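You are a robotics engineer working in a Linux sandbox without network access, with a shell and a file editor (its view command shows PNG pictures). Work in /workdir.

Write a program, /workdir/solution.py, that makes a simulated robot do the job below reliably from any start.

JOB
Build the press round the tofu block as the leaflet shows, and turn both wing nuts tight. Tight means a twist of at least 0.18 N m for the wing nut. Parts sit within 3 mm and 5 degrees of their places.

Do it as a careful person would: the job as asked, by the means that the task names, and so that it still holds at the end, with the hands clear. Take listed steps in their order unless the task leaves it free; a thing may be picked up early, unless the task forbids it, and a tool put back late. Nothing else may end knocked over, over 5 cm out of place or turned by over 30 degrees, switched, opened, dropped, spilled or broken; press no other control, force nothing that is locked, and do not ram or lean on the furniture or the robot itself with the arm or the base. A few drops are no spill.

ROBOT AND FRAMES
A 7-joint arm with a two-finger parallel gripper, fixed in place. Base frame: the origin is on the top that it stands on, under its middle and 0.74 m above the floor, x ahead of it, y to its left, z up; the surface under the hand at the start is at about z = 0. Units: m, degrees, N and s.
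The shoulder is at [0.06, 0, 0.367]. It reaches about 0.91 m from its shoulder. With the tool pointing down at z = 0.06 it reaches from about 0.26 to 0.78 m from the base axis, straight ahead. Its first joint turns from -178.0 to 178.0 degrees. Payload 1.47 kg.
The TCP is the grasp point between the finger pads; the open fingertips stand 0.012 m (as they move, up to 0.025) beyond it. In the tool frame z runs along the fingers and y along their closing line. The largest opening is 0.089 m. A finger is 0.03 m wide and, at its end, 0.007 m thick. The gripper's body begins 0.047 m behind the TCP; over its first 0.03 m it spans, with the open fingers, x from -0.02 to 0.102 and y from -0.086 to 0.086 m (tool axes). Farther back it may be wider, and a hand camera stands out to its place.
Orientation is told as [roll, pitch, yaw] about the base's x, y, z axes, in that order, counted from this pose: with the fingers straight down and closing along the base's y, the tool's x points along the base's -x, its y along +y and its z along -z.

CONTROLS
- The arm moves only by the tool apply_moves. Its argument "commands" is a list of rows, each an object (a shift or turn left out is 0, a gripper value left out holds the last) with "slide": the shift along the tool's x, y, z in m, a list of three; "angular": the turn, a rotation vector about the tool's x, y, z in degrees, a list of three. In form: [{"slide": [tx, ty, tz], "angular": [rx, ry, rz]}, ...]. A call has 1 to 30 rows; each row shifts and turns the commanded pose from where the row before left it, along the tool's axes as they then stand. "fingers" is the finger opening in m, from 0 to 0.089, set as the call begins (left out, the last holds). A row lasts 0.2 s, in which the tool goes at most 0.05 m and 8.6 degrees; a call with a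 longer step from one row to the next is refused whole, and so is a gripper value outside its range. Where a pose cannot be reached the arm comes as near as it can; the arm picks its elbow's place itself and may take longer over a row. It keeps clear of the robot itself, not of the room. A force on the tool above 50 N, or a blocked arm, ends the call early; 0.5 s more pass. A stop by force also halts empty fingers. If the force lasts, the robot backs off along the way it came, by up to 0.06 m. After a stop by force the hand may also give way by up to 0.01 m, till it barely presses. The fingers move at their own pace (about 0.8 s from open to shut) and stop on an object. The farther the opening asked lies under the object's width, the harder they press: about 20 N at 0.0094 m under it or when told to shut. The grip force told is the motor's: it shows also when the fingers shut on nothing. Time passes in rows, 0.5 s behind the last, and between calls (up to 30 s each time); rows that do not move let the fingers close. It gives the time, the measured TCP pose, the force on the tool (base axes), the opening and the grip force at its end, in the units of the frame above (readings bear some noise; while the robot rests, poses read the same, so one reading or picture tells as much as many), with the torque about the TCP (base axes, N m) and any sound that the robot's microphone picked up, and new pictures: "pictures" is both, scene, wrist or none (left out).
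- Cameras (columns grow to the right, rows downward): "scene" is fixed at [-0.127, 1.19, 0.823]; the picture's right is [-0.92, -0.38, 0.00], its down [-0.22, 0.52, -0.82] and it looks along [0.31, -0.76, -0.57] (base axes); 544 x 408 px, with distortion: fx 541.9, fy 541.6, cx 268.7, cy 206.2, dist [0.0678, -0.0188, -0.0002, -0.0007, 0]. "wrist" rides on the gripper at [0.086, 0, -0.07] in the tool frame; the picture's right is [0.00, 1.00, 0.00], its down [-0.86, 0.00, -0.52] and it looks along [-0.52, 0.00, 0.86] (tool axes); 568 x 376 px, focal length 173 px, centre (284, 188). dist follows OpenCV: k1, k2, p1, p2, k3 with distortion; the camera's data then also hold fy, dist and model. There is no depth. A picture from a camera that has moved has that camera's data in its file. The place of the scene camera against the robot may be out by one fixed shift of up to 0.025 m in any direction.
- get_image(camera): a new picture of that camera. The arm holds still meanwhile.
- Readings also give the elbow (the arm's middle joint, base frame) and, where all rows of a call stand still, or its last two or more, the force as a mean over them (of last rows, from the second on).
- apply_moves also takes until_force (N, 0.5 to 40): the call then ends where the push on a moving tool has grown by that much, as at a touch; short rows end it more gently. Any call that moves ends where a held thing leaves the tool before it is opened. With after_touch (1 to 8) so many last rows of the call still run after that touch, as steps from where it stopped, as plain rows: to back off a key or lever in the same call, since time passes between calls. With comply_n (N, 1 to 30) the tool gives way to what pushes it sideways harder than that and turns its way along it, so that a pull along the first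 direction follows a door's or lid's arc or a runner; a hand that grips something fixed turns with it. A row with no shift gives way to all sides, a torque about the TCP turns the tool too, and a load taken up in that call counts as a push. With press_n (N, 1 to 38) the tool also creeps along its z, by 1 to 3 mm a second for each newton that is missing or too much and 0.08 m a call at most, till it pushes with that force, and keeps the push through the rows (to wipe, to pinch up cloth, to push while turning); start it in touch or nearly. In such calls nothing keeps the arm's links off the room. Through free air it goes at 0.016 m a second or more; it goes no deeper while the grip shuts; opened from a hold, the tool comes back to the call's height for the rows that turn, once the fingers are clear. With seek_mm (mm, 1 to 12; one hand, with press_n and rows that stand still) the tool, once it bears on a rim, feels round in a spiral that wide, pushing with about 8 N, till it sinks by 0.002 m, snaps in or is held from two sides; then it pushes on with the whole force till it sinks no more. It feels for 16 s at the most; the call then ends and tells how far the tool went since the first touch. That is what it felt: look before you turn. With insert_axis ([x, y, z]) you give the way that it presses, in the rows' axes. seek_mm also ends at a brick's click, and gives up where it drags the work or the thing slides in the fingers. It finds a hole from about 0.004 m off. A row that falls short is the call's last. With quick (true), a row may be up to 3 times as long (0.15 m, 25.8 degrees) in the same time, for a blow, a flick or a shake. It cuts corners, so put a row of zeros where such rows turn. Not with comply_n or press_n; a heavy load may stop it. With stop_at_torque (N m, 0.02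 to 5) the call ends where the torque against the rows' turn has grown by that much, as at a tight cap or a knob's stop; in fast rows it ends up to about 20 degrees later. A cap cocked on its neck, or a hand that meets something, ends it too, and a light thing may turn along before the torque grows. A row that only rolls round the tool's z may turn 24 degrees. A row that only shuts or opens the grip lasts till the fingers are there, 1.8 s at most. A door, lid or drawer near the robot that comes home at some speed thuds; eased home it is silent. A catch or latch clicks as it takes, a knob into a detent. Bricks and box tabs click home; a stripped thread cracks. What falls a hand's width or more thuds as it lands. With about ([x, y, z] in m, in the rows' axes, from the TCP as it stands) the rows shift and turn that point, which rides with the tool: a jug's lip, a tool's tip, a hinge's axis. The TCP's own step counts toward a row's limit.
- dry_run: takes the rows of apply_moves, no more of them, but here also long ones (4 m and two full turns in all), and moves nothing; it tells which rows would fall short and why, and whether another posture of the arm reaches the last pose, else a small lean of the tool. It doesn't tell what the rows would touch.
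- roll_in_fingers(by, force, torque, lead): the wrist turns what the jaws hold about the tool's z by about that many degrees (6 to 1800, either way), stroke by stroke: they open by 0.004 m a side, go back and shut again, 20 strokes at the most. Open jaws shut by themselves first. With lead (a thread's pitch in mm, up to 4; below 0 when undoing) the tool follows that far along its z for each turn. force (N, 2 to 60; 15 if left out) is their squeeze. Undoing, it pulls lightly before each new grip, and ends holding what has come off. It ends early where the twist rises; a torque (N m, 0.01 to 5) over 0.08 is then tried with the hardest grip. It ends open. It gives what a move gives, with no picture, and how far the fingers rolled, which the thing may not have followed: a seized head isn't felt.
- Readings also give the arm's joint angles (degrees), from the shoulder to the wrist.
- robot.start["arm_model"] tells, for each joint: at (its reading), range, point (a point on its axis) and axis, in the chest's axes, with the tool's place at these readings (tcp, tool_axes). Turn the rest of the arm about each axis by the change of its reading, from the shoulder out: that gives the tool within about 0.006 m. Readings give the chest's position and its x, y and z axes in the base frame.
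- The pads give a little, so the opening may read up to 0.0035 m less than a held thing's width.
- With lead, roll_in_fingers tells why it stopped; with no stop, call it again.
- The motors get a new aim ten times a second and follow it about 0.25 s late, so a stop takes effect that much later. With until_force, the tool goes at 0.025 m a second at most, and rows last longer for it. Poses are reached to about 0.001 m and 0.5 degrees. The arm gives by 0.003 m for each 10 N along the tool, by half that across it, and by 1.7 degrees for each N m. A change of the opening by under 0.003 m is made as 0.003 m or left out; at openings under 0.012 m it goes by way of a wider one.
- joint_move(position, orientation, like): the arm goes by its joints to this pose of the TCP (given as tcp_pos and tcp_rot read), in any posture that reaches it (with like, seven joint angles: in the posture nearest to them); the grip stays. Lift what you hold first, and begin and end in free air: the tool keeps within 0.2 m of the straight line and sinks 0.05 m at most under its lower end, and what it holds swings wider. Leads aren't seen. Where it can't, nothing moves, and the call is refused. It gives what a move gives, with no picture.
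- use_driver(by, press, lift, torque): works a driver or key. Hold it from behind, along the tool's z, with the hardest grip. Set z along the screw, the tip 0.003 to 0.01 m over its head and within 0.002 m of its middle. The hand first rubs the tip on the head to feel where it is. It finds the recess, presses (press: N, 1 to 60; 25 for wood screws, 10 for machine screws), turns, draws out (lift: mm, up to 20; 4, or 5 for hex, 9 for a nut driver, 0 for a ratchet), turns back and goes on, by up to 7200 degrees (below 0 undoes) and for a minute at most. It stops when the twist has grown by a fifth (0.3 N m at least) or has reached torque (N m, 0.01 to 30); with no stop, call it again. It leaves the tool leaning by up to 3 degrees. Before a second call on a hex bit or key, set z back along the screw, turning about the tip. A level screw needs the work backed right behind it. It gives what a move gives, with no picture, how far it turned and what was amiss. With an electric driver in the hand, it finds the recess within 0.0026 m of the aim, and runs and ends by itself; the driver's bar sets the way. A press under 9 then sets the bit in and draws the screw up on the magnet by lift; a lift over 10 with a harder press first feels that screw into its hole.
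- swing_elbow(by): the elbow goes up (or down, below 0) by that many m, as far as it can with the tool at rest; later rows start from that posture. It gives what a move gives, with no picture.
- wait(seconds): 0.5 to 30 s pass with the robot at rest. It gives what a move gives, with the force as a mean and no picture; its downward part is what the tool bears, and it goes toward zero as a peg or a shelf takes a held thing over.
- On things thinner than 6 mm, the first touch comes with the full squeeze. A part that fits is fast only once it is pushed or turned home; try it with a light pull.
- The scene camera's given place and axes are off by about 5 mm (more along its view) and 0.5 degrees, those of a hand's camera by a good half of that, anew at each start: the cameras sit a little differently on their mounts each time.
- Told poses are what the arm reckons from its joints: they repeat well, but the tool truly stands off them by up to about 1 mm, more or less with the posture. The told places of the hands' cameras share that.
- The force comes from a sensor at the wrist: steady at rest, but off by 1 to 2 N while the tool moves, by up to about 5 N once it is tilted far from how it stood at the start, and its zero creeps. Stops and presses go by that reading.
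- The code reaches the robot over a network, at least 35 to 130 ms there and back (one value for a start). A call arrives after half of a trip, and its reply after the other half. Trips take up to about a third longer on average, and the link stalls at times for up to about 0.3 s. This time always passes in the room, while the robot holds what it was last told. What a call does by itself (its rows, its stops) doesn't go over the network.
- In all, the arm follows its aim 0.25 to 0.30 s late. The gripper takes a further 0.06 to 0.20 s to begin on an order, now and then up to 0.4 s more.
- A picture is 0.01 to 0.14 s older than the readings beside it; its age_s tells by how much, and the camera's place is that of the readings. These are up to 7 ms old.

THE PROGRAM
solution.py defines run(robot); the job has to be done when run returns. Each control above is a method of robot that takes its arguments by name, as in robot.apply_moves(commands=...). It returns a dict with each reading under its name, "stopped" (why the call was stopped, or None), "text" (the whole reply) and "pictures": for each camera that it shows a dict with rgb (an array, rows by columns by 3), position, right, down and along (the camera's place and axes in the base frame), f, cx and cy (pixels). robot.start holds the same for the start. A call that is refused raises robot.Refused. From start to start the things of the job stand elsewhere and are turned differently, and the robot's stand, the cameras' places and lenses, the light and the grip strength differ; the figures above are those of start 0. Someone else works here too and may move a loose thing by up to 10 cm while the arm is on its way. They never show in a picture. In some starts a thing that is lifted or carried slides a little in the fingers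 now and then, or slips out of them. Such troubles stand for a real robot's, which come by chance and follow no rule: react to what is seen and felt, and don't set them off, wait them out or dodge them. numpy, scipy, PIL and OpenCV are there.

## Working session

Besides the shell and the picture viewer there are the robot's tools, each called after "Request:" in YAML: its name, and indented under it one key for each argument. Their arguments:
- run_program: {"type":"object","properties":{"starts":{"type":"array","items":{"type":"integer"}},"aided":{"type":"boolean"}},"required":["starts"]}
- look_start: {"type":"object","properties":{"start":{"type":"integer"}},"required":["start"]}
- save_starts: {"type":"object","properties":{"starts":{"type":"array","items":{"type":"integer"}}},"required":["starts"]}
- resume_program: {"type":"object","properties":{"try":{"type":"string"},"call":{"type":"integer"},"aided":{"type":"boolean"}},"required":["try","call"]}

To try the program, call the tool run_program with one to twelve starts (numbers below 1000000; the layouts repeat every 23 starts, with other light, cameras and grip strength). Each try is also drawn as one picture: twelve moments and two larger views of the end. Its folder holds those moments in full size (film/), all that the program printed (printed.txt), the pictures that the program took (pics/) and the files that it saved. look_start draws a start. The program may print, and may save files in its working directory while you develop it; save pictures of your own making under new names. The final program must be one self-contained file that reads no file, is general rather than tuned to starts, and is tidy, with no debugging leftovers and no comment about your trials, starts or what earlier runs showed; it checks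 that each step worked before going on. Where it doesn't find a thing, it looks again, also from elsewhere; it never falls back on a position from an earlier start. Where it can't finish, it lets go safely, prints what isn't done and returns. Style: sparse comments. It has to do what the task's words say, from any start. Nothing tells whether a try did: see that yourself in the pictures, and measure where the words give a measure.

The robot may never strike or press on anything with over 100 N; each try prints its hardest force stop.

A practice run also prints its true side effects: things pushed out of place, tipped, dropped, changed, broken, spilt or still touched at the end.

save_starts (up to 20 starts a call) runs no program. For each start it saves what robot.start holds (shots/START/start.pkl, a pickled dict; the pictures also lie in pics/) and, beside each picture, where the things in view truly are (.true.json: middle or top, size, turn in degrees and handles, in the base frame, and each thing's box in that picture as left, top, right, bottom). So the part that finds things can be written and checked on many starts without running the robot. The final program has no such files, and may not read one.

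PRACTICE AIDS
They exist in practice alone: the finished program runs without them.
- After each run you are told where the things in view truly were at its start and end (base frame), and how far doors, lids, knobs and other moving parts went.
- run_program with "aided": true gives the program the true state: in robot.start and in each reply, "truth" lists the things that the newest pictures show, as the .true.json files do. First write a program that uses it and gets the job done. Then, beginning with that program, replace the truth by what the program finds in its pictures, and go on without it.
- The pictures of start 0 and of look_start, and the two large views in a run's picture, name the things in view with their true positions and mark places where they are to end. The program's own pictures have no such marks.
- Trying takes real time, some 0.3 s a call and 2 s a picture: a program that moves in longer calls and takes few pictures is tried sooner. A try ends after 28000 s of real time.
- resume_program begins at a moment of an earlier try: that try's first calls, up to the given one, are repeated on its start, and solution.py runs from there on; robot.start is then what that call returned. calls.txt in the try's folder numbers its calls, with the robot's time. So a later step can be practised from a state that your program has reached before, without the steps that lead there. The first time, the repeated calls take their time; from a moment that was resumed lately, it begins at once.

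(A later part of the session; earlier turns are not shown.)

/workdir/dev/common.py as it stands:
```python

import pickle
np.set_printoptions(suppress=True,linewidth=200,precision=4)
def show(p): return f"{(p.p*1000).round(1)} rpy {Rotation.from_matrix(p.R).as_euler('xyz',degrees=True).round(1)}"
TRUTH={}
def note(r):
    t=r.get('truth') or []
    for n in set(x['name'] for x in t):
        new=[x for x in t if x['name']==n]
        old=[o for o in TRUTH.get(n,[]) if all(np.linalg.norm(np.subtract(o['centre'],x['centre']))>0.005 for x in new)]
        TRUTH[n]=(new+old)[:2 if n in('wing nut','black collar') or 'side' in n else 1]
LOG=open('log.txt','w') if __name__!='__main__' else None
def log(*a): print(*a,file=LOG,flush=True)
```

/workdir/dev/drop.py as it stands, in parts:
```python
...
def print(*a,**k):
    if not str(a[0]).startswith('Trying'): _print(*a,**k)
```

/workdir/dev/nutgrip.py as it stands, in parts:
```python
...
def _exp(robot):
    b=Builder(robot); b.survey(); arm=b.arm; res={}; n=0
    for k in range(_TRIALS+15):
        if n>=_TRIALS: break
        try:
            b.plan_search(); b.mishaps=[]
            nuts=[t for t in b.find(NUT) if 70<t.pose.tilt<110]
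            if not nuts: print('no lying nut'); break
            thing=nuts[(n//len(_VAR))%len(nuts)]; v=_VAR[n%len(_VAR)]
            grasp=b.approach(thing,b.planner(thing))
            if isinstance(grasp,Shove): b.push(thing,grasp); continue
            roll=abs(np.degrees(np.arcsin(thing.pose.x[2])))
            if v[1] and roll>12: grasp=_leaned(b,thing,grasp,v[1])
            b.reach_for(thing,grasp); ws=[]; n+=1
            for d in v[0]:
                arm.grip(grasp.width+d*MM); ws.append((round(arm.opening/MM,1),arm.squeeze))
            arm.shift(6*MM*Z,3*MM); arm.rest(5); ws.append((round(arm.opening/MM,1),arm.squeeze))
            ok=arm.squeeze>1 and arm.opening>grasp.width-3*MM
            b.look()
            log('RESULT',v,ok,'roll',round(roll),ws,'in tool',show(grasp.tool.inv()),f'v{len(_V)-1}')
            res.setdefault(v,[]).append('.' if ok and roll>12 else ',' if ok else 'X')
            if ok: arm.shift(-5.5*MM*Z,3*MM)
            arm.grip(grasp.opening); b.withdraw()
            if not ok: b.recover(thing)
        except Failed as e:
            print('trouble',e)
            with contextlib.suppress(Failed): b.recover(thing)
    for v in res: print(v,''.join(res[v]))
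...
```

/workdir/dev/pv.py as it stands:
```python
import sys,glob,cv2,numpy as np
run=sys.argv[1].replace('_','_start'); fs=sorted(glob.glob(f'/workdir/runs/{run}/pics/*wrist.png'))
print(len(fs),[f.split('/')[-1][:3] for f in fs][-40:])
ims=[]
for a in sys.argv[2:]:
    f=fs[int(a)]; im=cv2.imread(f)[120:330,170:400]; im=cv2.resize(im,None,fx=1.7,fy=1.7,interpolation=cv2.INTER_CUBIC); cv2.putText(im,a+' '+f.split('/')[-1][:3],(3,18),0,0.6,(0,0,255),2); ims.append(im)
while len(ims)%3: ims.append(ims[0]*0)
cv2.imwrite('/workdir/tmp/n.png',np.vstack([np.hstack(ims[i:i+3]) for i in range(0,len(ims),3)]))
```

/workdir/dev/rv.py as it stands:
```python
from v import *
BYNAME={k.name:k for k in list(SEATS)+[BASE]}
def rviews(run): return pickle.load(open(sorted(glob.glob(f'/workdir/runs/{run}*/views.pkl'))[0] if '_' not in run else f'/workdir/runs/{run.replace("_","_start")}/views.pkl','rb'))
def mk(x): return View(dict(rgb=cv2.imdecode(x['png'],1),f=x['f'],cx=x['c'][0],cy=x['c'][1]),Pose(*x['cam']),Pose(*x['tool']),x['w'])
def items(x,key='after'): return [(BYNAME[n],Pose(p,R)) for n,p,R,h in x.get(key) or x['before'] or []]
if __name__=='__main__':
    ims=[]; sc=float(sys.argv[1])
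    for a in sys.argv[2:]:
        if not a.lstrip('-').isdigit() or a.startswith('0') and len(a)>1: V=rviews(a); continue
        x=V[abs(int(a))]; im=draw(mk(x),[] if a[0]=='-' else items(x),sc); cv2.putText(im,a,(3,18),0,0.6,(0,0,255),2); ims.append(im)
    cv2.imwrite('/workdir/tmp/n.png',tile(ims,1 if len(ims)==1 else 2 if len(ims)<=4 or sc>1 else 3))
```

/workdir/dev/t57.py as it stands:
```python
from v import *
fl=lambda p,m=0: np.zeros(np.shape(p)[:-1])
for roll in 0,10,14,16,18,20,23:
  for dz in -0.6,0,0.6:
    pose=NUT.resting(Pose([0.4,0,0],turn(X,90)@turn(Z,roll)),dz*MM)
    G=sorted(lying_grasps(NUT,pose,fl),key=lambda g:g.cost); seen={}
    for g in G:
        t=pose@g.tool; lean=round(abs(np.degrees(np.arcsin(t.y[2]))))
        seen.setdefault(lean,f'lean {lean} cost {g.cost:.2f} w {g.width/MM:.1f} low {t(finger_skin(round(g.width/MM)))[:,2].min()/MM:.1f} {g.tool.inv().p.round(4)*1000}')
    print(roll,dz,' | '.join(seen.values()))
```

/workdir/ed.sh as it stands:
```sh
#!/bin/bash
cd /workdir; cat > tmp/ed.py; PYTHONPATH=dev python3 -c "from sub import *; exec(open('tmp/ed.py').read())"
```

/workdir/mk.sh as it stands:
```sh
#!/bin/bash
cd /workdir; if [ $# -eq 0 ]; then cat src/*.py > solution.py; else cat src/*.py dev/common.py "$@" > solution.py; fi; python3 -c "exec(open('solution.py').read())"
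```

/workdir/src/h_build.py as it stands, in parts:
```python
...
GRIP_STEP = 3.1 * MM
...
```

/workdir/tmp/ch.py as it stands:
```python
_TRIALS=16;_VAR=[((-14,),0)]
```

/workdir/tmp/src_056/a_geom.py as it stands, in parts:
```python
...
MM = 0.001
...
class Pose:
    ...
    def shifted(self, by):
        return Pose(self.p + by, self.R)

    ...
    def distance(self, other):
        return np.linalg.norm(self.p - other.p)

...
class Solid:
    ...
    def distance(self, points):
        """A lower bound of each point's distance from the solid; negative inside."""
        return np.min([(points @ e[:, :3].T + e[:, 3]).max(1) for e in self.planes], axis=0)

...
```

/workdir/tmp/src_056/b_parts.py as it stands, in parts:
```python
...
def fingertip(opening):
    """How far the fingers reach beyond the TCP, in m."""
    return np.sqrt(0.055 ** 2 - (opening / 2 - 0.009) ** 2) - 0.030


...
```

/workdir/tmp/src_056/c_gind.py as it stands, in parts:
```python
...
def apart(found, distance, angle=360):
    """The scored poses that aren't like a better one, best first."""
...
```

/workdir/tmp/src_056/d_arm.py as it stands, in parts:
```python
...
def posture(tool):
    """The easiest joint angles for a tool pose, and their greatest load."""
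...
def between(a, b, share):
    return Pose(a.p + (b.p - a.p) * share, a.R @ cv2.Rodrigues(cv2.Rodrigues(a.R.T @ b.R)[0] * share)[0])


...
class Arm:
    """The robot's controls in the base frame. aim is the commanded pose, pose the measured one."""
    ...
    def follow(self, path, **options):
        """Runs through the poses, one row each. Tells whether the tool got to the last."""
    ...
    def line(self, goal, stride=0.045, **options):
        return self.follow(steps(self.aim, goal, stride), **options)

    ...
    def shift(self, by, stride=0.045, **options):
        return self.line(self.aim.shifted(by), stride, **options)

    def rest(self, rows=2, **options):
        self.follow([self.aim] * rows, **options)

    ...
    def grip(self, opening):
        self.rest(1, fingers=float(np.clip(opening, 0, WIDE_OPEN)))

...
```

View /workdir/tmp/n.png

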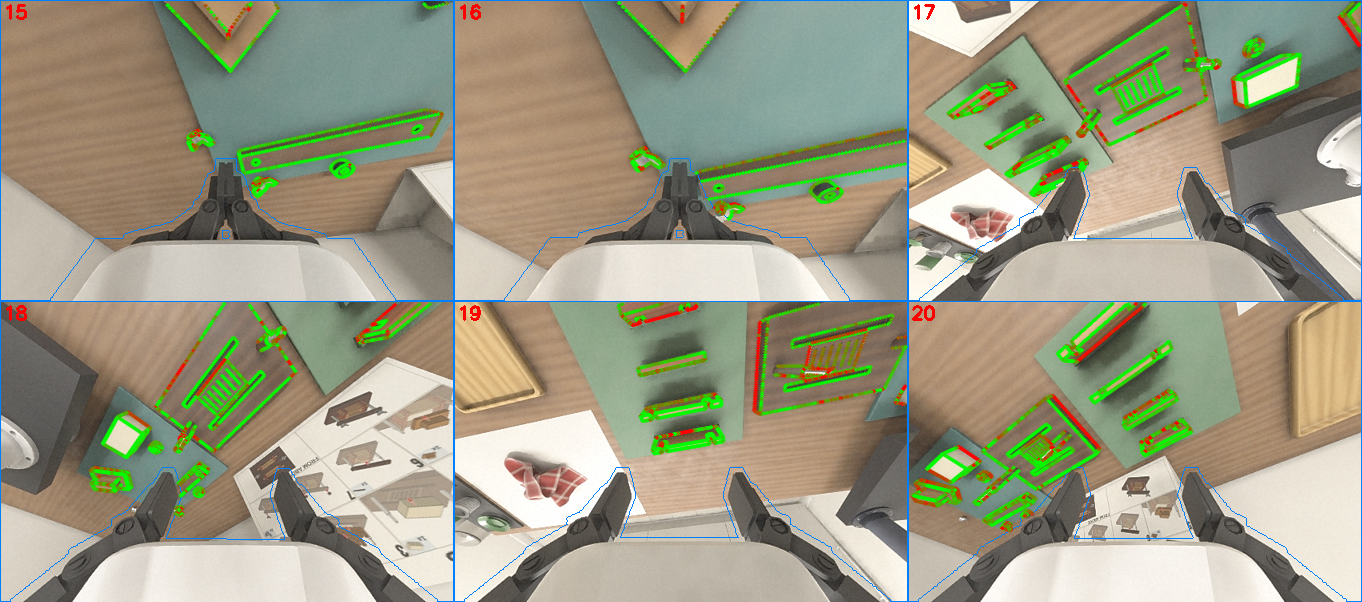

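```bash
cd /workdir; ./ed.sh <<'E'
sub('e_bench','''            marks = [pose for other, pose in self.phantoms if other is kind]
            rated = [(score * 0.7 ** sum(mark.distance(pose) < 0.015 for mark in marks), pose) for score, pose in leads]
            for score, pose in apart(rated, 0.02):
''','''            for score, pose in apart([(score * self.trust(kind, pose), pose) for score, pose in leads], 0.02):
''')
sub('e_bench','''    def follow_leads(self, sure):
''','''    def trust(self, kind, pose):
        """A sighting counts less where an earlier one proved false, or where it may be of a known part."""
        return 0.7 ** sum(thing.kind is kind and thing.pose.distance(pose) < near
                          for things, near in ((self.phantoms, 0.015), (self.loose + self.seated, 0.03))
                          for thing in things)

    def follow_leads(self, sure):
''')
E
sed -i 's/b.plan_search(); b.mishaps=\[\]/b.mishaps=[]; (b.bench.missing(NUT) and b.agenda) or b.plan_search()/' dev/nutgrip.py
echo "_TRIALS=20;_VAR=[((-14,),0)]" > tmp/ch.py; ./mk.sh dev/trace.py dev/nutgrip.py tmp/ch.py; cd dev; python3 t57.py | sed -n 8,21p
```

```text
14 0 lean 5 cost 0.64 w 42.0 low 0.0 [ 4.  -0.  17.2] | lean 0 cost 1.08 w 41.5 low -0.1 [ 4.  -0.  14.7]
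14 0.6 lean 5 cost 0.64 w 42.0 low 0.0 [ 4.  -0.  16.6] | lean 0 cost 1.08 w 41.5 low -0.1 [ 4.  -0.  14.1]
16 -0.6 lean 6 cost 0.68 w 41.9 low 0.0 [ 4.  -0.  18.2] | lean 0 cost 1.42 w 41.2 low -0.0 [-4.   0.  15.4]
16 0 lean 6 cost 0.68 w 41.9 low 0.0 [ 4.   0.  17.6] | lean 0 cost 1.42 w 41.2 low -0.0 [-4.  -0.  14.8]
16 0.6 lean 6 cost 0.77 w 41.9 low 0.0 [ 4.  0. 17.] | lean 0 cost 1.42 w 41.2 low -0.0 [-4.   0.  14.2]
18 -0.6 lean 7 cost 0.70 w 41.8 low 0.0 [ 4.  -0.  18.5] | lean 0 cost 1.71 w 40.9 low 0.0 [-4.   0.  15.4]
18 0 lean 7 cost 0.70 w 41.8 low 0.0 [ 4.  -0.  17.9] | lean 0 cost 1.71 w 40.9 low 0.0 [-4.  -0.  14.8]
18 0.6 lean 7 cost 0.80 w 41.8 low 0.0 [ 4.  -0.  17.3] | lean 0 cost 1.71 w 40.9 low 0.0 [-4.   0.  14.2]
20 -0.6 lean 7 cost 0.85 w 41.6 low 0.0 [ 4.   0.  18.9] | lean 0 cost 2.03 w 40.5 low -0.1 [-4.   0.  15.4]
20 0 lean 7 cost 0.85 w 41.6 low 0.0 [ 4.   0.  18.3] | lean 0 cost 2.03 w 40.5 low -0.1 [-4.  -0.  14.8]
20 0.6 lean 7 cost 0.85 w 41.6 low 0.0 [ 4.   0.  17.7] | lean 0 cost 2.03 w 40.5 low -0.1 [-4.  -0.  14.2]
23 -0.6 lean 9 cost 1.01 w 41.4 low -0.0 [ 8.  -0.  18.9] | lean 0 cost 2.77 w 39.8 low 0.0 [-4.   0.  14.9]
23 0 lean 9 cost 1.04 w 41.4 low -0.0 [ 4.  -0.  18.3] | lean 0 cost 2.77 w 39.8 low 0.0 [-4.   0.  14.3]
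23 0.6 lean 9 cost 1.04 w 41.4 low -0.0 [ 4.  -0.  17.7] | lean 0 cost 2.77 w 39.8 low 0.0 [-4.  -0.  13.7]
```

Request:
run_program:
  starts: [100,104]
  aided: true

```text
start 100: the program ran to its end; ended at 1141 s after 566 calls; force stops 0; side effects: none; picture: runs/064_start100/film.png
truly, at the start (base frame, m): tofu press base middle [0.351, 0.279, 0.07], turned -91.0 degrees; tofu block middle [0.214, 0.039, 0.028], turned -89.0 degrees; long mould side middle [0.198, 0.561, 0.041], turned -90.0 degrees; short mould side middle [0.348, 0.561, 0.037], turned -90.0 degrees; black collar middle [0.277, 0.085, 0.016], turned -13.0 degrees; long mould side middle [0.273, 0.561, 0.041], turned -90.0 degrees; short mould side middle [0.423, 0.562, 0.037], turned -90.0 degrees; black collar middle [0.359, 0.031, 0.016], turned -16.0 degrees; press lid middle [0.255, -0.209, 0.028], turned -51.0 degrees; press bar middle [0.411, -0.033, 0.018], turned -89.0 degrees; wing nut middle [0.462, -0.078, 0.019], turned -127.0 degrees; wing nut middle [0.309, -0.076, 0.019], turned 120.0 degrees; tofu press leaflet middle [0.597, 0.278, 0.133], turned -91.0 degrees; green board middle [0.313, 0.581, 0.011], turned -90.0 degrees
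truly, at the end (base frame, m): tofu press base middle [0.351, 0.279, 0.07], turned -91.0 degrees; tofu block middle [0.214, 0.039, 0.028], turned -89.0 degrees; long mould side middle [0.198, 0.561, 0.041], turned -90.0 degrees; short mould side middle [0.348, 0.561, 0.037], turned -90.0 degrees; black collar middle [0.277, 0.085, 0.016], turned -13.0 degrees; long mould side middle [0.273, 0.561, 0.041], turned -90.0 degrees; short mould side middle [0.423, 0.562, 0.037], turned -90.0 degrees; black collar middle [0.359, 0.031, 0.016], turned -16.0 degrees; press lid middle [0.255, -0.21, 0.028], turned -51.0 degrees; press bar middle [0.411, -0.033, 0.018], turned -89.0 degrees; wing nut middle [0.47, -0.169, 0.019], turned -134.0 degrees; wing nut middle [0.309, -0.08, 0.019], turned 157.0 degrees; teal board middle [0.311, -0.034, 0.005], turned -89.0 degrees
trouble the fingers didn't get down to the wing nut
trouble the fingers didn't get down to the wing nut
trouble the fingers didn't get down to the wing nut
trouble the fingers didn't get down to the wing nut
trouble the fingers didn't get down to the wing nut
trouble the fingers didn't get down to the wing nut
trouble the fingers didn't get down to the wing nut
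trouble the fingers didn't get down to the wing nut
trouble the fingers didn't get down to the wing nut
trouble the fingers didn't get down to the wing nut
trouble the fingers didn't get down to the wing nut
trouble the fingers didn't get down to the wing nut
trouble the fingers didn't get down to the wing nut
trouble the fingers didn't get down to the wing nut
trouble the fingers didn't get down to the wing nut
trouble the fingers didn't get down to the wing nut
trouble the fingers didn't get down to the wing nut
trouble the fingers didn't get down to the wing nut
trouble the fingers didn't get down to the wing nut
trouble the fingers didn't get down to the wing nut
((-14,), 0) .............
cpu 180 pics 141 clock 1141.2

start 104: the program ran to its end; ended at 623 s after 398 calls; force stops 0; side effects: none; picture: runs/064_start104/film.png
truly, at the start (base frame, m): tofu press base middle [0.302, 0.333, 0.07], turned -89.0 degrees; tofu block middle [0.208, 0.104, 0.028], turned -89.0 degrees; long mould side middle [0.198, 0.62, 0.041], turned -90.0 degrees; short mould side middle [0.348, 0.62, 0.037], turned -90.0 degrees; black collar middle [0.273, 0.112, 0.016], turned -173.0 degrees; long mould side middle [0.273, 0.62, 0.041], turned -90.0 degrees; short mould side middle [0.423, 0.62, 0.037], turned -90.0 degrees; black collar middle [0.456, 0.059, 0.016], turned 22.0 degrees; press lid middle [0.235, -0.077, 0.03], turned 34.0 degrees; press bar middle [0.404, 0.031, 0.018], turned -89.0 degrees; wing nut middle [0.461, -0.063, 0.019], turned 126.0 degrees; wing nut middle [0.362, -0.139, 0.009], turned 105.0 degrees; tofu press leaflet middle [0.59, 0.388, 0.133], turned -90.0 degrees
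truly, at the end (base frame, m): tofu press base middle [0.302, 0.333, 0.07], turned -89.0 degrees; tofu block middle [0.208, 0.104, 0.028], turned -89.0 degrees; long mould side middle [0.198, 0.62, 0.041], turned -90.0 degrees; short mould side middle [0.348, 0.62, 0.037], turned -90.0 degrees; black collar middle [0.273, 0.112, 0.016], turned -173.0 degrees; long mould side middle [0.273, 0.62, 0.041], turned -90.0 degrees; short mould side middle [0.423, 0.62, 0.037], turned -90.0 degrees; black collar middle [0.456, 0.059, 0.016], turned 22.0 degrees; press lid middle [0.235, -0.077, 0.03], turned 34.0 degrees; press bar middle [0.404, 0.031, 0.018], turned -89.0 degrees; wing nut middle [0.463, -0.07, 0.019], turned 176.0 degrees; wing nut middle [0.345, -0.176, 0.009], turned 78.0 degrees; teal board middle [0.304, 0.03, 0.005], turned -89.0 degrees
((-14,), 0) ....................
cpu 83 pics 79 clock 622.6
```

```bash
cd /workdir; L=runs/064_start100/log.txt; grep "! reach_for" -B4 $L | cut -c1-215 | sed -n '1,12p;56,66p'; python3 dev/t58.py 064 | sed 's/np.float64//g' | awk '{print $1,$2,$3,$4,$NF}' | sort | uniq -c | sort -rn | head -8; v=$(grep "! reach_for" -B5 $L | grep -o "v[0-9]*$" | sed -n '1p;10p' | tr -d v); cd dev; python3 rv.py 1.3 064_100 $v
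```

```text
 = recognise 0.6811 wing nut [307.1 -79.5  19. ] rpy [ 92.2  18.2 150.2]  TRUE d [-0.9 -0.5  0. ] yaw 150.0 tilt 90 v55
> reach_for wing nut [307.1 -79.5  19. ] rpy [ 92.2  18.2 150.2] . call 256
   m 257 2 [-0.1 -1.5  6. ] {'fingers': 0.0518} t 449.5 [306.9 -70.7  60.6] [6.6, 0.2, -119.8] w 51.9 g 0.1 F [0.6, 0.2, 0.3] T [-0.03, 0.1, 0.01] 
   m 258 12 [ 0.   0.1 22.5] {'until_force': 4} t 451.1 [307.5 -70.6  54.5] [6.2, 0.0, -119.8] w 51.9 g 0.0 F [0.0, 0.0, 0.3] T [0.01, 0.03, 0.02] 
! reach_for Failed("the fingers didn't get down to the wing nut")
--
 = recognise 0.6653 wing nut [307.2 -79.7  18.9] rpy [ 92.3  18.  150.2]  TRUE d [-0.8 -0.7 -0.1] yaw 150.0 tilt 90 v62
> reach_for wing nut [307.2 -79.7  18.9] rpy [ 92.3  18.  150.2] . call 288
   m 289 2 [ 0.2 -1.6  6. ] {'fingers': 0.0518} t 508.4 [306.9 -70.7  60.4] [6.6, 0.1, -120.0] w 51.9 g 0.0 F [0.7, 0.0, 0.4] T [0.0, 0.12, 0.01] 
   m 290 12 [ 0.   0.1 22.3] {'until_force': 4} t 510.0 [308.5 -71.2  54.7] [6.3, 0.1, -120.0] w 51.6 g 0.0 F [0.5, 0.0, 0.4] T [-0.02, 0.1, 0.01] 
! reach_for Failed("the fingers didn't get down to the wing nut")
--
> reach_for wing nut [308.2 -80.5  19. ] rpy [ 91.9  19.2 157.4] . call 430
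   m 431 2 [ 0.1 -1.4  6. ] {'fingers': 0.0517} t 812.8 [307.2 -71.3  61.3] [7.0, 0.1, -112.6] w 51.6 g 0.0 F [0.0, -0.6, 0.6] T [0.07, 0.01, 0.01] 
   m 432 12 [ 0.   0.2 22.7] {'until_force': 4} t 814.3 [308.4 -71.   56.7] [6.6, 0.2, -112.6] w 51.6 g 0.0 F [-0.1, -0.4, 0.7] T [0.05, 0.0, 0.0] 
! reach_for Failed("the fingers didn't get down to the wing nut")
--
 = recognise 0.6755 wing nut [308.3 -80.5  19. ] rpy [ 91.5  17.2 156.2]  TRUE d [-0.7 -0.5 -0. ] yaw 157.0 tilt 90 v104
> reach_for wing nut [308.3 -80.5  19. ] rpy [ 91.5  17.2 156.2] . call 443
   m 444 2 [ 0.  -1.4  6. ] {'fingers': 0.0518} t 843.0 [307.6 -71.2  60.1] [6.3, 0.0, -113.9] w 51.6 g 0.0 F [0.0, -0.6, 0.4] T [0.07, 0.02, 0.0] 
   m 445 12 [ 0.   0.1 22.4] {'until_force': 4} t 845.0 [309.3 -71.4  50.8] [5.8, 0.2, -113.9] w 51.6 g 0.1 F [0.1, -0.6, 0.3] T [0.08, 0.04, 0.01] 
! reach_for Failed("the fingers didn't get down to the wing nut")
--
      3 ok z19 roll20 lean7 [(2.4)]
      3 ok z19 roll19 lean7 [(2.8)]
      2 ok z9 roll19 lean7 [(2.6)]
      2 ok z9 roll18 lean7 [(2.9)]
      2 ok z9 roll18 lean7 [(2.7)]
      1 ok z9 roll19 lean7 [(1.7)]
      1 ok z9 roll18 lean7 [(2.4)]
      1 ok z9 roll18 lean6 [(2.5)]
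```

View /workdir/tmp/n.png

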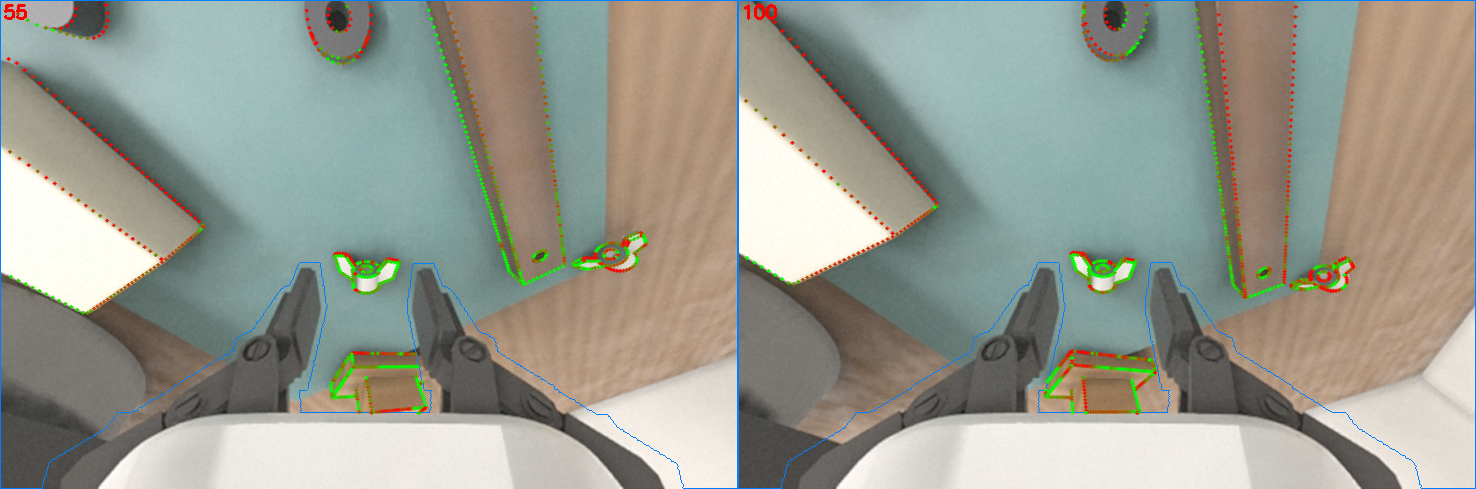

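```bash
cd /workdir; grep -n "m 257 " -B7 runs/064_start100/log.txt | grep " [jm] " | cut -c1-200; cat > tmp/ch.py <<'E'

def run(robot):
    arm=Arm(robot); print(arm.joints, posture(arm.pose))
    rows=[dict(slide=[0,0,0.0019])]*12
    print(robot.dry_run(commands=rows)['text'][:700])
    r=robot.apply_moves(commands=rows,until_force=4); print(r['text'][:900])
    r=robot.apply_moves(commands=rows[:6],until_force=4); print(r['tcp_pos'],r['tcp_rot'],r['joint angles'])
E
./mk.sh tmp/ch.py
```

```text
333-    m 251 8 [   0.    18.7 -138.5] {} t 440.0 [ 459.6 -171.4  212. ] [7.5, 0.1, -56.6] w 51.9 g 0.1 F [0.4, 0.2, 0.4] T [-0.03, 0.09, 0.01] 
334-    j 252 t 443.3 [308. -70. 211.] [ 63. -20. -63. 147. 146. -42. 152.] [-3.  1.  2. -0.  2.  1. -3.] w 51.9 g 0.1 
335-   m 253 5 [  0.  -11.4  96.2] {'fingers': 0.0518} t 444.9 [308.3 -69.8 113.9] [6.7, 0.1, -125.1] w 51.9 g 0.0 F [0.3, 0.2, 0.5] T [-0.01, 0.06, 0.01] 
337-   m 255 10 [-1.2 -6.1 47.5] {'until_force': 6} t 447.9 [306.8 -70.3  66.5] [6.5, 0.3, -119.8] w 51.9 g 0.0 F [0.1, -0.1, 0.3] T [0.02, 0.03, 0.02] 
340:   m 257 2 [-0.1 -1.5  6. ] {'fingers': 0.0518} t 449.5 [306.9 -70.7  60.6] [6.6, 0.2, -119.8] w 51.9 g 0.1 F [0.6, 0.2, 0.3] T [-0.03, 0.1, 0.01] 
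```

Request:
resume_program:
  try: "064_start100"
  call: 257

```text
start 100: the program ran to its end; ended at 453 s after 3 calls; force stops 0; side effects: none; picture: runs/065_start100/film.png
truly, at the start (base frame, m): tofu press base middle [0.351, 0.279, 0.07], turned -91.0 degrees; tofu block middle [0.214, 0.039, 0.028], turned -89.0 degrees; long mould side middle [0.198, 0.561, 0.041], turned -90.0 degrees; short mould side middle [0.348, 0.561, 0.037], turned -90.0 degrees; black collar middle [0.277, 0.085, 0.016], turned -13.0 degrees; long mould side middle [0.273, 0.561, 0.041], turned -90.0 degrees; short mould side middle [0.423, 0.562, 0.037], turned -90.0 degrees; black collar middle [0.359, 0.031, 0.016], turned -16.0 degrees; press lid middle [0.255, -0.209, 0.028], turned -51.0 degrees; press bar middle [0.411, -0.033, 0.018], turned -89.0 degrees; wing nut middle [0.462, -0.078, 0.019], turned -127.0 degrees; wing nut middle [0.309, -0.076, 0.019], turned 120.0 degrees; tofu press leaflet middle [0.597, 0.278, 0.133], turned -91.0 degrees; green board middle [0.313, 0.581, 0.011], turned -90.0 degrees
truly, at the end (base frame, m): tofu press base middle [0.351, 0.279, 0.07], turned -91.0 degrees; tofu block middle [0.214, 0.039, 0.028], turned -89.0 degrees; long mould side middle [0.198, 0.561, 0.041], turned -90.0 degrees; short mould side middle [0.348, 0.561, 0.037], turned -90.0 degrees; black collar middle [0.277, 0.085, 0.016], turned -13.0 degrees; long mould side middle [0.273, 0.561, 0.041], turned -90.0 degrees; short mould side middle [0.423, 0.562, 0.037], turned -90.0 degrees; black collar middle [0.359, 0.031, 0.016], turned -16.0 degrees; press lid middle [0.255, -0.21, 0.028], turned -51.0 degrees; press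 bar middle [0.411, -0.033, 0.018], turned -89.0 degrees; wing nut middle [0.467, -0.17, 0.019], turned -144.0 degrees; wing nut middle [0.308, -0.079, 0.019], turned 150.0 degrees; teal board middle [0.311, -0.034, 0.005], turned -89.0 degrees; tofu press leaflet middle [0.597, 0.278, 0.133], turned -91.0 degrees
[ 174.6  -17.  -174.2  153.5  128.1   -6.1  171.3] (array([ -79.2195,   18.3557,   43.4968,  161.9703, -100.5667,   11.5892,    2.    ]), np.float64(0.9521630531305327))
would fall short: row 5, 10 (row 5: joint 1, 3 at its end (1 is at the shoulder); short by 0.004 m and 1.0 degrees; another posture of the arm reaches the last pose)
clock: 451.2
tcp_pos: [0.3079, -0.0708, 0.0548]
tcp_rot: [6.1, 0.1, -119.8]
ft_force: [0.5, 0.1, 0.1]
ft_torque: [-0.02, 0.08, 0.01]
gripper_width: 0.0519
gripper_force: 0.0
joint angles: [175.4, -18.6, -175.4, 152.5, 128.8, -5.7, 170.4]
elbow: [0.2029, -0.0069, 0.6279]
out of reach, approached as far as the arm can: row 5 (row 5: joint 1, 3 at its end (1 is at the shoulder); short by 0.004 m and 1.0 degrees)
joints allow a turn about the tool's z of: [40.0, -340.0]
chest position: [-0.0001, 0.0001, 0.367]
chest axes: [[1.0, 0.0, 0.0], [0.0, 1.0, 0.0], [0.0, 0.0, 1.0]]
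[0.3102, -0.0711, 0.0485] [5.7, 0.3, -119.8] [175.7, -20.3, -176.0, 151.7, 127.9, -4.9, 171.0]
```

```bash
cd /workdir; sed -n 39,85p runs/056_start101/calls.txt | awk '{printf "%s:%s:%s ", $1,$2,substr($4,1,1)}'; sed -i 's/\[120:330,170:400\]; im=cv2.resize(im,None,fx=1.7,fy=1.7/[20:330,100:470]; im=cv2.resize(im,None,fx=1.1,fy=1.1/; /^print/d' dev/pv.py; python3 dev/pv.py 056_101 17 18 19 20 21 22
```

```text
39:61.0:j 40:61.1:g 41:93.6:j 42:94.3:a 43:95.9:a 44:96.0:g 45:98.8:a 46:98.9:g 47:100.2:a 48:104.2:a 49:106.4:a 50:108.2:a 51:109.8:a 52:111.3:a 53:113.0:a 54:113.1:g 55:114.3:a 56:116.7:a 57:117.9:a 58:121.1:j 59:122.1:a 60:122.2:g 61:126.3:j 62:127.1:a 63:127.1:g 64:144.5:j 65:145.3:a 66:146.8:a 67:146.9:g 68:149.9:a 69:150.0:g 70:151.3:a 71:155.5:a 72:157.7:a 73:159.6:a 74:161.9:a 75:163.4:a 76:164.6:a 77:164.7:g 78:166.7:a 79:168.6:a 80:171.9:j 81:173.2:a 82:173.3:g 83:174.2:a 84:176.8:a 85:176.8:g 
```

View /workdir/tmp/n.png

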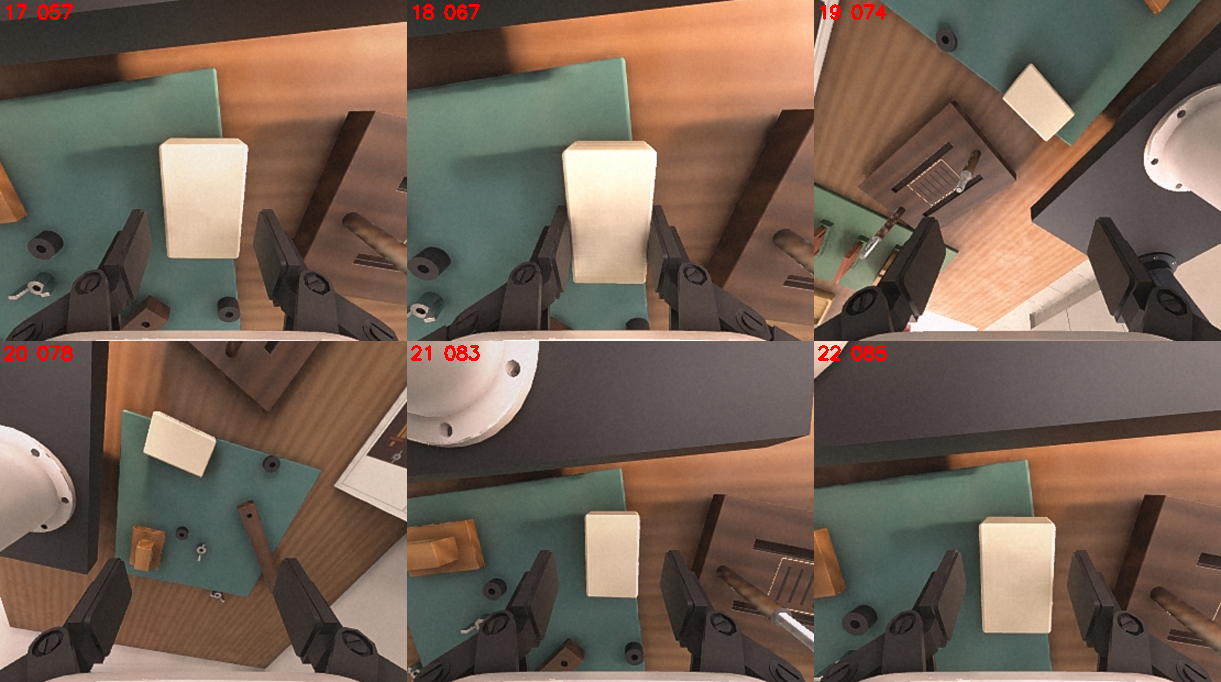

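```bash
cd /workdir/dev; cat t56.py; python3 t56.py 044 060 | cut -c1-230
```

```text
import glob,re,sys
for f in sorted(glob.glob('../runs/*/log.txt')):
    if not sys.argv[1]<=f[8:11]<=sys.argv[2]: continue
    L=open(f).read().split('\n')
    for i,l in enumerate(L):
        if '> take tofu' not in l: continue
        o=[]
        for x in L[i+1:i+12]:
            if x.split()[:1]==['m']: o.append('/'.join(re.search(r' w ([\d.]+) g ([\d.]+)',x).groups())+'!'*('left' in x)); rot=re.findall(r'\[[^\]]*\]',x)[2]
            if '= inspect' in x: o.append((re.findall(r'TRUE d \[.* ([-\d.]+) *\]',x) or [''])[0]); break
        print(f[8:-8].replace('start',''),round(float(rot.split(',')[1])),*o)
044_11 11 57.1/0.0 57.1/0.0 53.6/0.5 53.6/1.1 50.8/2.9 50.8/3.0 50.8/2.5 
048_16 20 56.9/0.0 56.9/0.0 55.0/2.0! 54.2/1.0 50.7/3.2 50.7/3.1 50.7/2.3 0.2
048_5 10 56.8/0.1 56.8/0.1 54.0/1.7! 53.6/0.3 51.7/1.9 51.7/2.3 51.7/2.1 0.1
052_10 20 56.8/0.0 54.1/1.2! 50.7/2.2 49.0/4.8 49.0/5.0 0.3
052_14 10 56.7/0.0 53.1/1.6 52.1/2.4! 48.3/5.5 48.3/5.3 0.1
052_3 20 56.9/0.7 53.6/1.3! 51.5/2.0 49.3/4.6 49.0/4.4 0.3
052_5 10 56.8/0.0 54.0/0.7! 51.7/2.3 49.2/4.5 49.2/4.0 -0.1
052_6 10 56.8/0.1 53.2/1.4 53.5/6.6! 48.8/5.0 48.8/4.8 0.5
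052_9 20 56.9/0.0 53.8/0.8! 51.5/2.2! 48.4/4.8 48.4/4.8 -0.
055_15 -20 86.1/0.4 82.3/1.4 80.5/2.8 77.7/3.9 77.7/2.8 -0.7
055_18 -15 85.9/1.7 82.5/1.2 80.6/1.8 77.5/4.2 77.5/3.0 -0.1
055_19 20 56.9/0.0 54.0/1.3 51.6/2.0 49.2/4.0 49.2/4.4 -0.5
055_21 20 56.4/0.1 54.1/1.0 51.2/2.2 49.1/4.3 49.1/3.5 -0.7
055_26 20 56.7/0.0 54.0/0.9! 52.8/1.6! 48.3/5.0 48.3/4.9 -0.4
055_33 20 56.8/0.1 53.1/1.6 51.5/9.5! 49.9/12.6! 49.3/7.5! 10.3
055_33 10 56.8/0.1 54.1/0.2 51.2/1.6! 50.4/7.8! 51.2/9.6! 13.4
```

```bash
cd /workdir; grep -il "dent\|squash\|crush" runs/*/printed.txt | head -3; cat > tmp/ch.py <<'E'

def run(robot):
    arm=Arm(robot); o=[]
    def say(t): o.append(f"{t} {arm.opening/MM:.1f}/{arm.squeeze}/{arm.force[2]}"+'!'*bool(arm.stopped))
    openings=0.057-GRIP_STEP*np.arange(4)
    for opening,lift in zip(openings,[0,*(np.diff(fingertip(openings))+0.3*MM)]):
        arm.follow([arm.aim.shifted(lift*Z)]*6,fingers=opening); say('sq')
    for i in range(3): arm.rest(3); say('rest')
    for i in range(4): arm.shift(4*MM*Z,4*MM); say('up')
    for i in range(6): arm.rest(3); say('rest')
    print(' | '.join(o))
E
./mk.sh tmp/ch.py
```

```text
(no output)
```

Request:
resume_program:
  try: "056_start101"
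  call: 48

```text
start 101: the program ran to its end; ended at 127 s after 17 calls; force stops 0; side effects: tp tofu is still touched; picture: runs/066_start101/film.png
truly, at the start (base frame, m): tofu press base middle [0.283, 0.301, 0.07], turned -106.0 degrees; tofu block middle [0.227, 0.089, 0.028], turned 175.0 degrees; long mould side middle [0.199, 0.601, 0.041], turned -90.0 degrees; short mould side middle [0.349, 0.601, 0.037], turned -90.0 degrees; black collar middle [0.367, 0.104, 0.016], turned 176.0 degrees; long mould side middle [0.274, 0.601, 0.041], turned -90.0 degrees; short mould side middle [0.424, 0.601, 0.037], turned -90.0 degrees; black collar middle [0.268, -0.064, 0.016], turned 9.0 degrees; press lid middle [0.21, -0.121, 0.03], turned -87.0 degrees; press bar middle [0.435, -0.058, 0.018], turned 132.0 degrees; wing nut middle [0.314, -0.087, 0.021], turned -87.0 degrees; wing nut middle [0.411, -0.201, 0.019], turned 103.0 degrees; green board middle [0.314, 0.621, 0.011], turned -90.0 degrees
truly, at the end (base frame, m): tofu press base middle [0.283, 0.301, 0.07], turned -106.0 degrees; tofu block middle [0.227, 0.088, 0.04], turned 175.0 degrees; long mould side middle [0.199, 0.601, 0.041], turned -90.0 degrees; short mould side middle [0.349, 0.601, 0.037], turned -90.0 degrees; black collar middle [0.367, 0.104, 0.016], turned 176.0 degrees; long mould side middle [0.274, 0.601, 0.041], turned -90.0 degrees; short mould side middle [0.424, 0.601, 0.037], turned -90.0 degrees; black collar middle [0.268, -0.064, 0.016], turned 9.0 degrees; press lid middle [0.21, -0.121, 0.03], turned -87.0 degrees; press bar middle [0.435, -0.058, 0.018], turned 132.0 degrees; wing nut middle [0.314, -0.087, 0.021], turned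 -87.0 degrees; wing nut middle [0.395, -0.213, 0.011], turned 162.0 degrees; teal board middle [0.302, -0.047, 0.005], turned -87.0 degrees; tofu press leaflet middle [0.595, 0.31, 0.133], turned -92.0 degrees
sq 56.9/0.0/-0.5 | sq 53.0/1.4/0.2 | sq 51.5/2.1/-1.0! | sq 52.3/12.7/0.3! | rest 56.9/1.0/-0.6! | rest 50.3/1.7/-0.4! | rest 50.3/2.3/-0.5! | up 48.8/3.9/0.4! | up 48.4/2.6/-2.4 | up 48.4/2.9/-2.5 | up 48.4/2.3/-2.2 | rest 48.4/2.5/-2.2 | rest 48.4/3.1/-2.2 | rest 48.4/2.7/-2.3 | rest 48.4/2.6/-2.4 | rest 48.4/2.5/-2.3 | rest 48.4/3.0/-2.3
```

```bash
cd /workdir; grep -n "> take tofu" runs/055_start33/log.txt | cut -c1-140; cat > tmp/ch.py <<'E'

def run(robot):
    arm=Arm(robot); o=[]; z0=arm.pose.p[2]
    def say(t): o.append(f"{t} {arm.opening/MM:.1f}/{arm.squeeze}/{arm.force[2]}/{(arm.pose.p[2]-z0)/MM:.1f}"+'!'*bool(arm.stopped))
    openings=0.057-GRIP_STEP*np.arange(4); start=arm.aim
    for opening,lift in zip(openings,[0,0.9,5,8]):
        arm.follow([between(arm.aim,start.shifted(lift*MM*Z),(i/6)**2) for i in range(1,7)],fingers=opening); say('sq')
    arm.shift(12*MM*Z,4*MM); say('up')
    for i in range(4): arm.rest(3); say('rest')
    print(' | '.join(o))
E
./mk.sh tmp/ch.py
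```

```text
73:  > take tofu [235.5 -47.7  27.8] rpy [ -0.    0.  123.3] . call 47
118:  > take tofu [363.  317.5  17.5] rpy [-0.   0.  30.3] . call 73
```

Request:
resume_program:
  try: "056_start101"
  call: 48

```text
start 101: the program ran to its end; ended at 118 s after 9 calls; force stops 0; side effects: tp tofu is still touched; picture: runs/067_start101/film.png
truly, at the start (base frame, m): tofu press base middle [0.283, 0.301, 0.07], turned -106.0 degrees; tofu block middle [0.227, 0.089, 0.028], turned 175.0 degrees; long mould side middle [0.199, 0.601, 0.041], turned -90.0 degrees; short mould side middle [0.349, 0.601, 0.037], turned -90.0 degrees; black collar middle [0.367, 0.104, 0.016], turned 176.0 degrees; long mould side middle [0.274, 0.601, 0.041], turned -90.0 degrees; short mould side middle [0.424, 0.601, 0.037], turned -90.0 degrees; black collar middle [0.268, -0.064, 0.016], turned 9.0 degrees; press lid middle [0.21, -0.121, 0.03], turned -87.0 degrees; press bar middle [0.435, -0.058, 0.018], turned 132.0 degrees; wing nut middle [0.314, -0.087, 0.021], turned -87.0 degrees; wing nut middle [0.411, -0.201, 0.019], turned 103.0 degrees; green board middle [0.314, 0.621, 0.011], turned -90.0 degrees
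truly, at the end (base frame, m): tofu press base middle [0.283, 0.301, 0.07], turned -106.0 degrees; tofu block middle [0.226, 0.089, 0.039], turned 175.0 degrees; long mould side middle [0.199, 0.601, 0.041], turned -90.0 degrees; short mould side middle [0.349, 0.601, 0.037], turned -90.0 degrees; black collar middle [0.367, 0.104, 0.016], turned 176.0 degrees; long mould side middle [0.274, 0.601, 0.041], turned -90.0 degrees; short mould side middle [0.424, 0.601, 0.037], turned -90.0 degrees; black collar middle [0.268, -0.064, 0.016], turned 9.0 degrees; press lid middle [0.21, -0.121, 0.03], turned -87.0 degrees; press bar middle [0.435, -0.058, 0.018], turned 132.0 degrees; wing nut middle [0.314, -0.087, 0.021], turned -87.0 degrees; wing nut middle [0.393, -0.212, 0.011], turned 166.0 degrees; teal board middle [0.302, -0.047, 0.005], turned -87.0 degrees; tofu press leaflet middle [0.595, 0.31, 0.133], turned -92.0 degrees
sq 56.9/0.0/-0.5/-0.1 | sq 52.6/1.5/-0.4/0.4 | sq 50.7/2.8/-2.6/4.4 | sq 50.7/1.8/-2.2/7.4! | up 47.6/3.5/-2.3/19.5 | rest 47.6/3.9/-2.4/19.3 | rest 47.6/3.8/-2.4/19.3 | rest 47.6/3.5/-2.4/19.3 | rest 47.6/3.1/-2.4/19.3
```

```bash
cd /workdir; cat > tmp/ch.py <<'E'

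def run(robot):
    arm=Arm(robot); o=[]; z0=arm.pose.p[2]
    def say(t):
        T=[x['centre'][2] for x in robot.get_image(camera='wrist')['truth'] if x['name']=='tofu block'][0]
        o.append(f"{t} {arm.opening/MM:.1f}/{arm.squeeze}/{arm.force[2]}/{(arm.pose.p[2]-z0)/MM:.1f}/{T/MM-28:.0f}"+'!'*bool(arm.stopped))
    openings=0.057-GRIP_STEP*np.arange(4); start=arm.aim
    for opening,lift in zip(openings,[0,1.5,3.5,5]):
        arm.follow([start.shifted(lift*MM*Z)]*2,fingers=opening); say('sq')
    arm.shift(12*MM*Z,4*MM); say('up')
    for i in range(2): arm.rest(3); say('rest')
    print(' | '.join(o))
E
./mk.sh tmp/ch.py
```

```text
(no output)
```

Request:
resume_program:
  try: "056_start101"
  call: 48
  aided: true

```text
start 101: the program ran to its end; ended at 112 s after 14 calls; force stops 0; side effects: tp tofu is still touched; picture: runs/068_start101/film.png
truly, at the start (base frame, m): tofu press base middle [0.283, 0.301, 0.07], turned -106.0 degrees; tofu block middle [0.227, 0.089, 0.028], turned 175.0 degrees; long mould side middle [0.199, 0.601, 0.041], turned -90.0 degrees; short mould side middle [0.349, 0.601, 0.037], turned -90.0 degrees; black collar middle [0.367, 0.104, 0.016], turned 176.0 degrees; long mould side middle [0.274, 0.601, 0.041], turned -90.0 degrees; short mould side middle [0.424, 0.601, 0.037], turned -90.0 degrees; black collar middle [0.268, -0.064, 0.016], turned 9.0 degrees; press lid middle [0.21, -0.121, 0.03], turned -87.0 degrees; press bar middle [0.435, -0.058, 0.018], turned 132.0 degrees; wing nut middle [0.314, -0.087, 0.021], turned -87.0 degrees; wing nut middle [0.411, -0.201, 0.019], turned 103.0 degrees; green board middle [0.314, 0.621, 0.011], turned -90.0 degrees
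truly, at the end (base frame, m): tofu press base middle [0.283, 0.301, 0.07], turned -106.0 degrees; tofu block middle [0.227, 0.089, 0.028], turned 175.0 degrees; long mould side middle [0.199, 0.601, 0.041], turned -90.0 degrees; short mould side middle [0.349, 0.601, 0.037], turned -90.0 degrees; black collar middle [0.367, 0.104, 0.016], turned 176.0 degrees; long mould side middle [0.274, 0.601, 0.041], turned -90.0 degrees; short mould side middle [0.424, 0.601, 0.037], turned -90.0 degrees; black collar middle [0.268, -0.064, 0.016], turned 9.0 degrees; press lid middle [0.21, -0.121, 0.03], turned -87.0 degrees; press bar middle [0.435, -0.058, 0.018], turned 132.0 degrees; wing nut middle [0.314, -0.087, 0.021], turned -87.0 degrees; wing nut middle [0.411, -0.198, 0.019], turned 103.0 degrees; teal board middle [0.302, -0.047, 0.005], turned -87.0 degrees; tofu press leaflet middle [0.595, 0.31, 0.133], turned -92.0 degrees
sq 56.9/0.0/-0.5/-0.1/0 | sq 53.0/1.2/0.1/1.4/0 | sq 51.5/2.4/-0.3/3.4/0! | sq 45.2/19.2/-2.7/4.8/0 | up 47.6/7.9/-2.6/9.7/2! | rest 49.5/4.5/-0.4/10.0/0! | rest 51.9/6.3/-0.7/10.1/0!
```

Request:
resume_program:
  try: "055_start33"
  call: 47
  aided: true

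```text
start 33: the program ran to its end; ended at 118 s after 14 calls; force stops 0; side effects: tp tofu is still touched; picture: runs/069_start33/film.png
truly, at the start (base frame, m): tofu press base middle [0.337, 0.166, 0.07], turned -172.0 degrees; tofu block middle [0.236, -0.048, 0.028], turned 123.0 degrees; long mould side middle [0.198, 0.52, 0.041], turned -90.0 degrees; short mould side middle [0.348, 0.52, 0.037], turned -90.0 degrees; black collar middle [0.319, 0.02, 0.016], turned 110.0 degrees; long mould side middle [0.273, 0.52, 0.041], turned -90.0 degrees; short mould side middle [0.423, 0.52, 0.037], turned -90.0 degrees; black collar middle [0.492, -0.077, 0.006], turned -91.0 degrees; press lid middle [0.215, -0.252, 0.03], turned -16.0 degrees; press bar middle [0.384, -0.172, 0.018], turned 78.0 degrees; wing nut middle [0.27, -0.183, 0.019], turned -150.0 degrees; wing nut middle [0.453, -0.198, 0.019], turned 6.0 degrees; tofu press leaflet middle [0.596, 0.216, 0.133], turned -92.0 degrees; teal board middle [0.299, -0.125, 0.005], turned -94.0 degrees
truly, at the end (base frame, m): tofu press base middle [0.337, 0.166, 0.07], turned -172.0 degrees; tofu block middle [0.236, -0.048, 0.028], turned 123.0 degrees; long mould side middle [0.198, 0.52, 0.041], turned -90.0 degrees; short mould side middle [0.348, 0.52, 0.037], turned -90.0 degrees; black collar middle [0.319, 0.02, 0.016], turned 110.0 degrees; long mould side middle [0.273, 0.52, 0.041], turned -90.0 degrees; short mould side middle [0.423, 0.52, 0.037], turned -90.0 degrees; black collar middle [0.492, -0.077, 0.006], turned -91.0 degrees; press lid middle [0.215, -0.252, 0.03], turned -16.0 degrees; press bar middle [0.384, -0.172, 0.018], turned 78.0 degrees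; teal board middle [0.299, -0.125, 0.005], turned -94.0 degrees; tofu press leaflet middle [0.596, 0.216, 0.133], turned -92.0 degrees
sq 56.8/0.1/0.0/0.0/0 | sq 53.1/2.1/0.1/1.7/0 | sq 52.8/5.8/1.5/4.0/0! | sq 51.5/10.3/-0.1/4.8/0! | up 48.8/8.3/-0.5/16.8/0! | rest 44.5/18.4/3.0/17.2/0 | rest 49.3/6.4/0.2/17.1/0!
```

```bash
cd /workdir; cat > dev/tofu2.py <<'E'

def run(robot):
    arm=Arm(robot); home=arm.aim
    def tz(): return [x['centre'][2] for x in robot.get_image(camera='wrist')['truth'] if x['name']=='tofu block'][0]/MM
    z0=tz()
    for name,up,ws,extra in _VAR:
        out=[]
        for rep in range(2):
            arm.line(home.shifted(up*MM*Z),3*MM); o=[]; ws_=np.array(ws)*MM
            say=lambda: o.append(f"{arm.squeeze:.0f}"+'!'*bool(arm.stopped))
            for opening,lift in zip(ws_,[0,*(np.diff(fingertip(ws_))+extra*MM)]):
                arm.follow([arm.aim.shifted(lift*Z)]*6,fingers=opening); say()
            low=arm.aim
            for _ in range(3):
                ok=arm.line(low.shifted(0.012*Z),4*MM); say()
                if ok: break
            arm.rest(10); say(); r=tz()-z0
            out.append(' '.join(o)+f' w{arm.opening/MM:.0f} rise{r:.0f}')
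            for _ in range(3):
                if arm.line(low.shifted((12.5-r)*MM*Z),3*MM): break
            arm.grip(0.067); arm.rest(3)
        print(name,' | '.join(out))
E
cat > tmp/ch.py <<'E'
_S=[57,53.9,50.8,47.7]
_VAR=[('D',0,_S,.3),('up6',6,_S,.3),('up11',11,_S,.3),('deep3',-3,_S,.3),('3st',0,[55.5,52.4,49.3],.3),('3st-up6',6,[55.5,52.4,49.3],.3),('2st-up6',6,[56,49],.3),('1st-up6',6,[49],.3),('up6-nolift',6,_S,-.6)]
E
./mk.sh dev/tofu2.py tmp/ch.py
```

```text
(no output)
```

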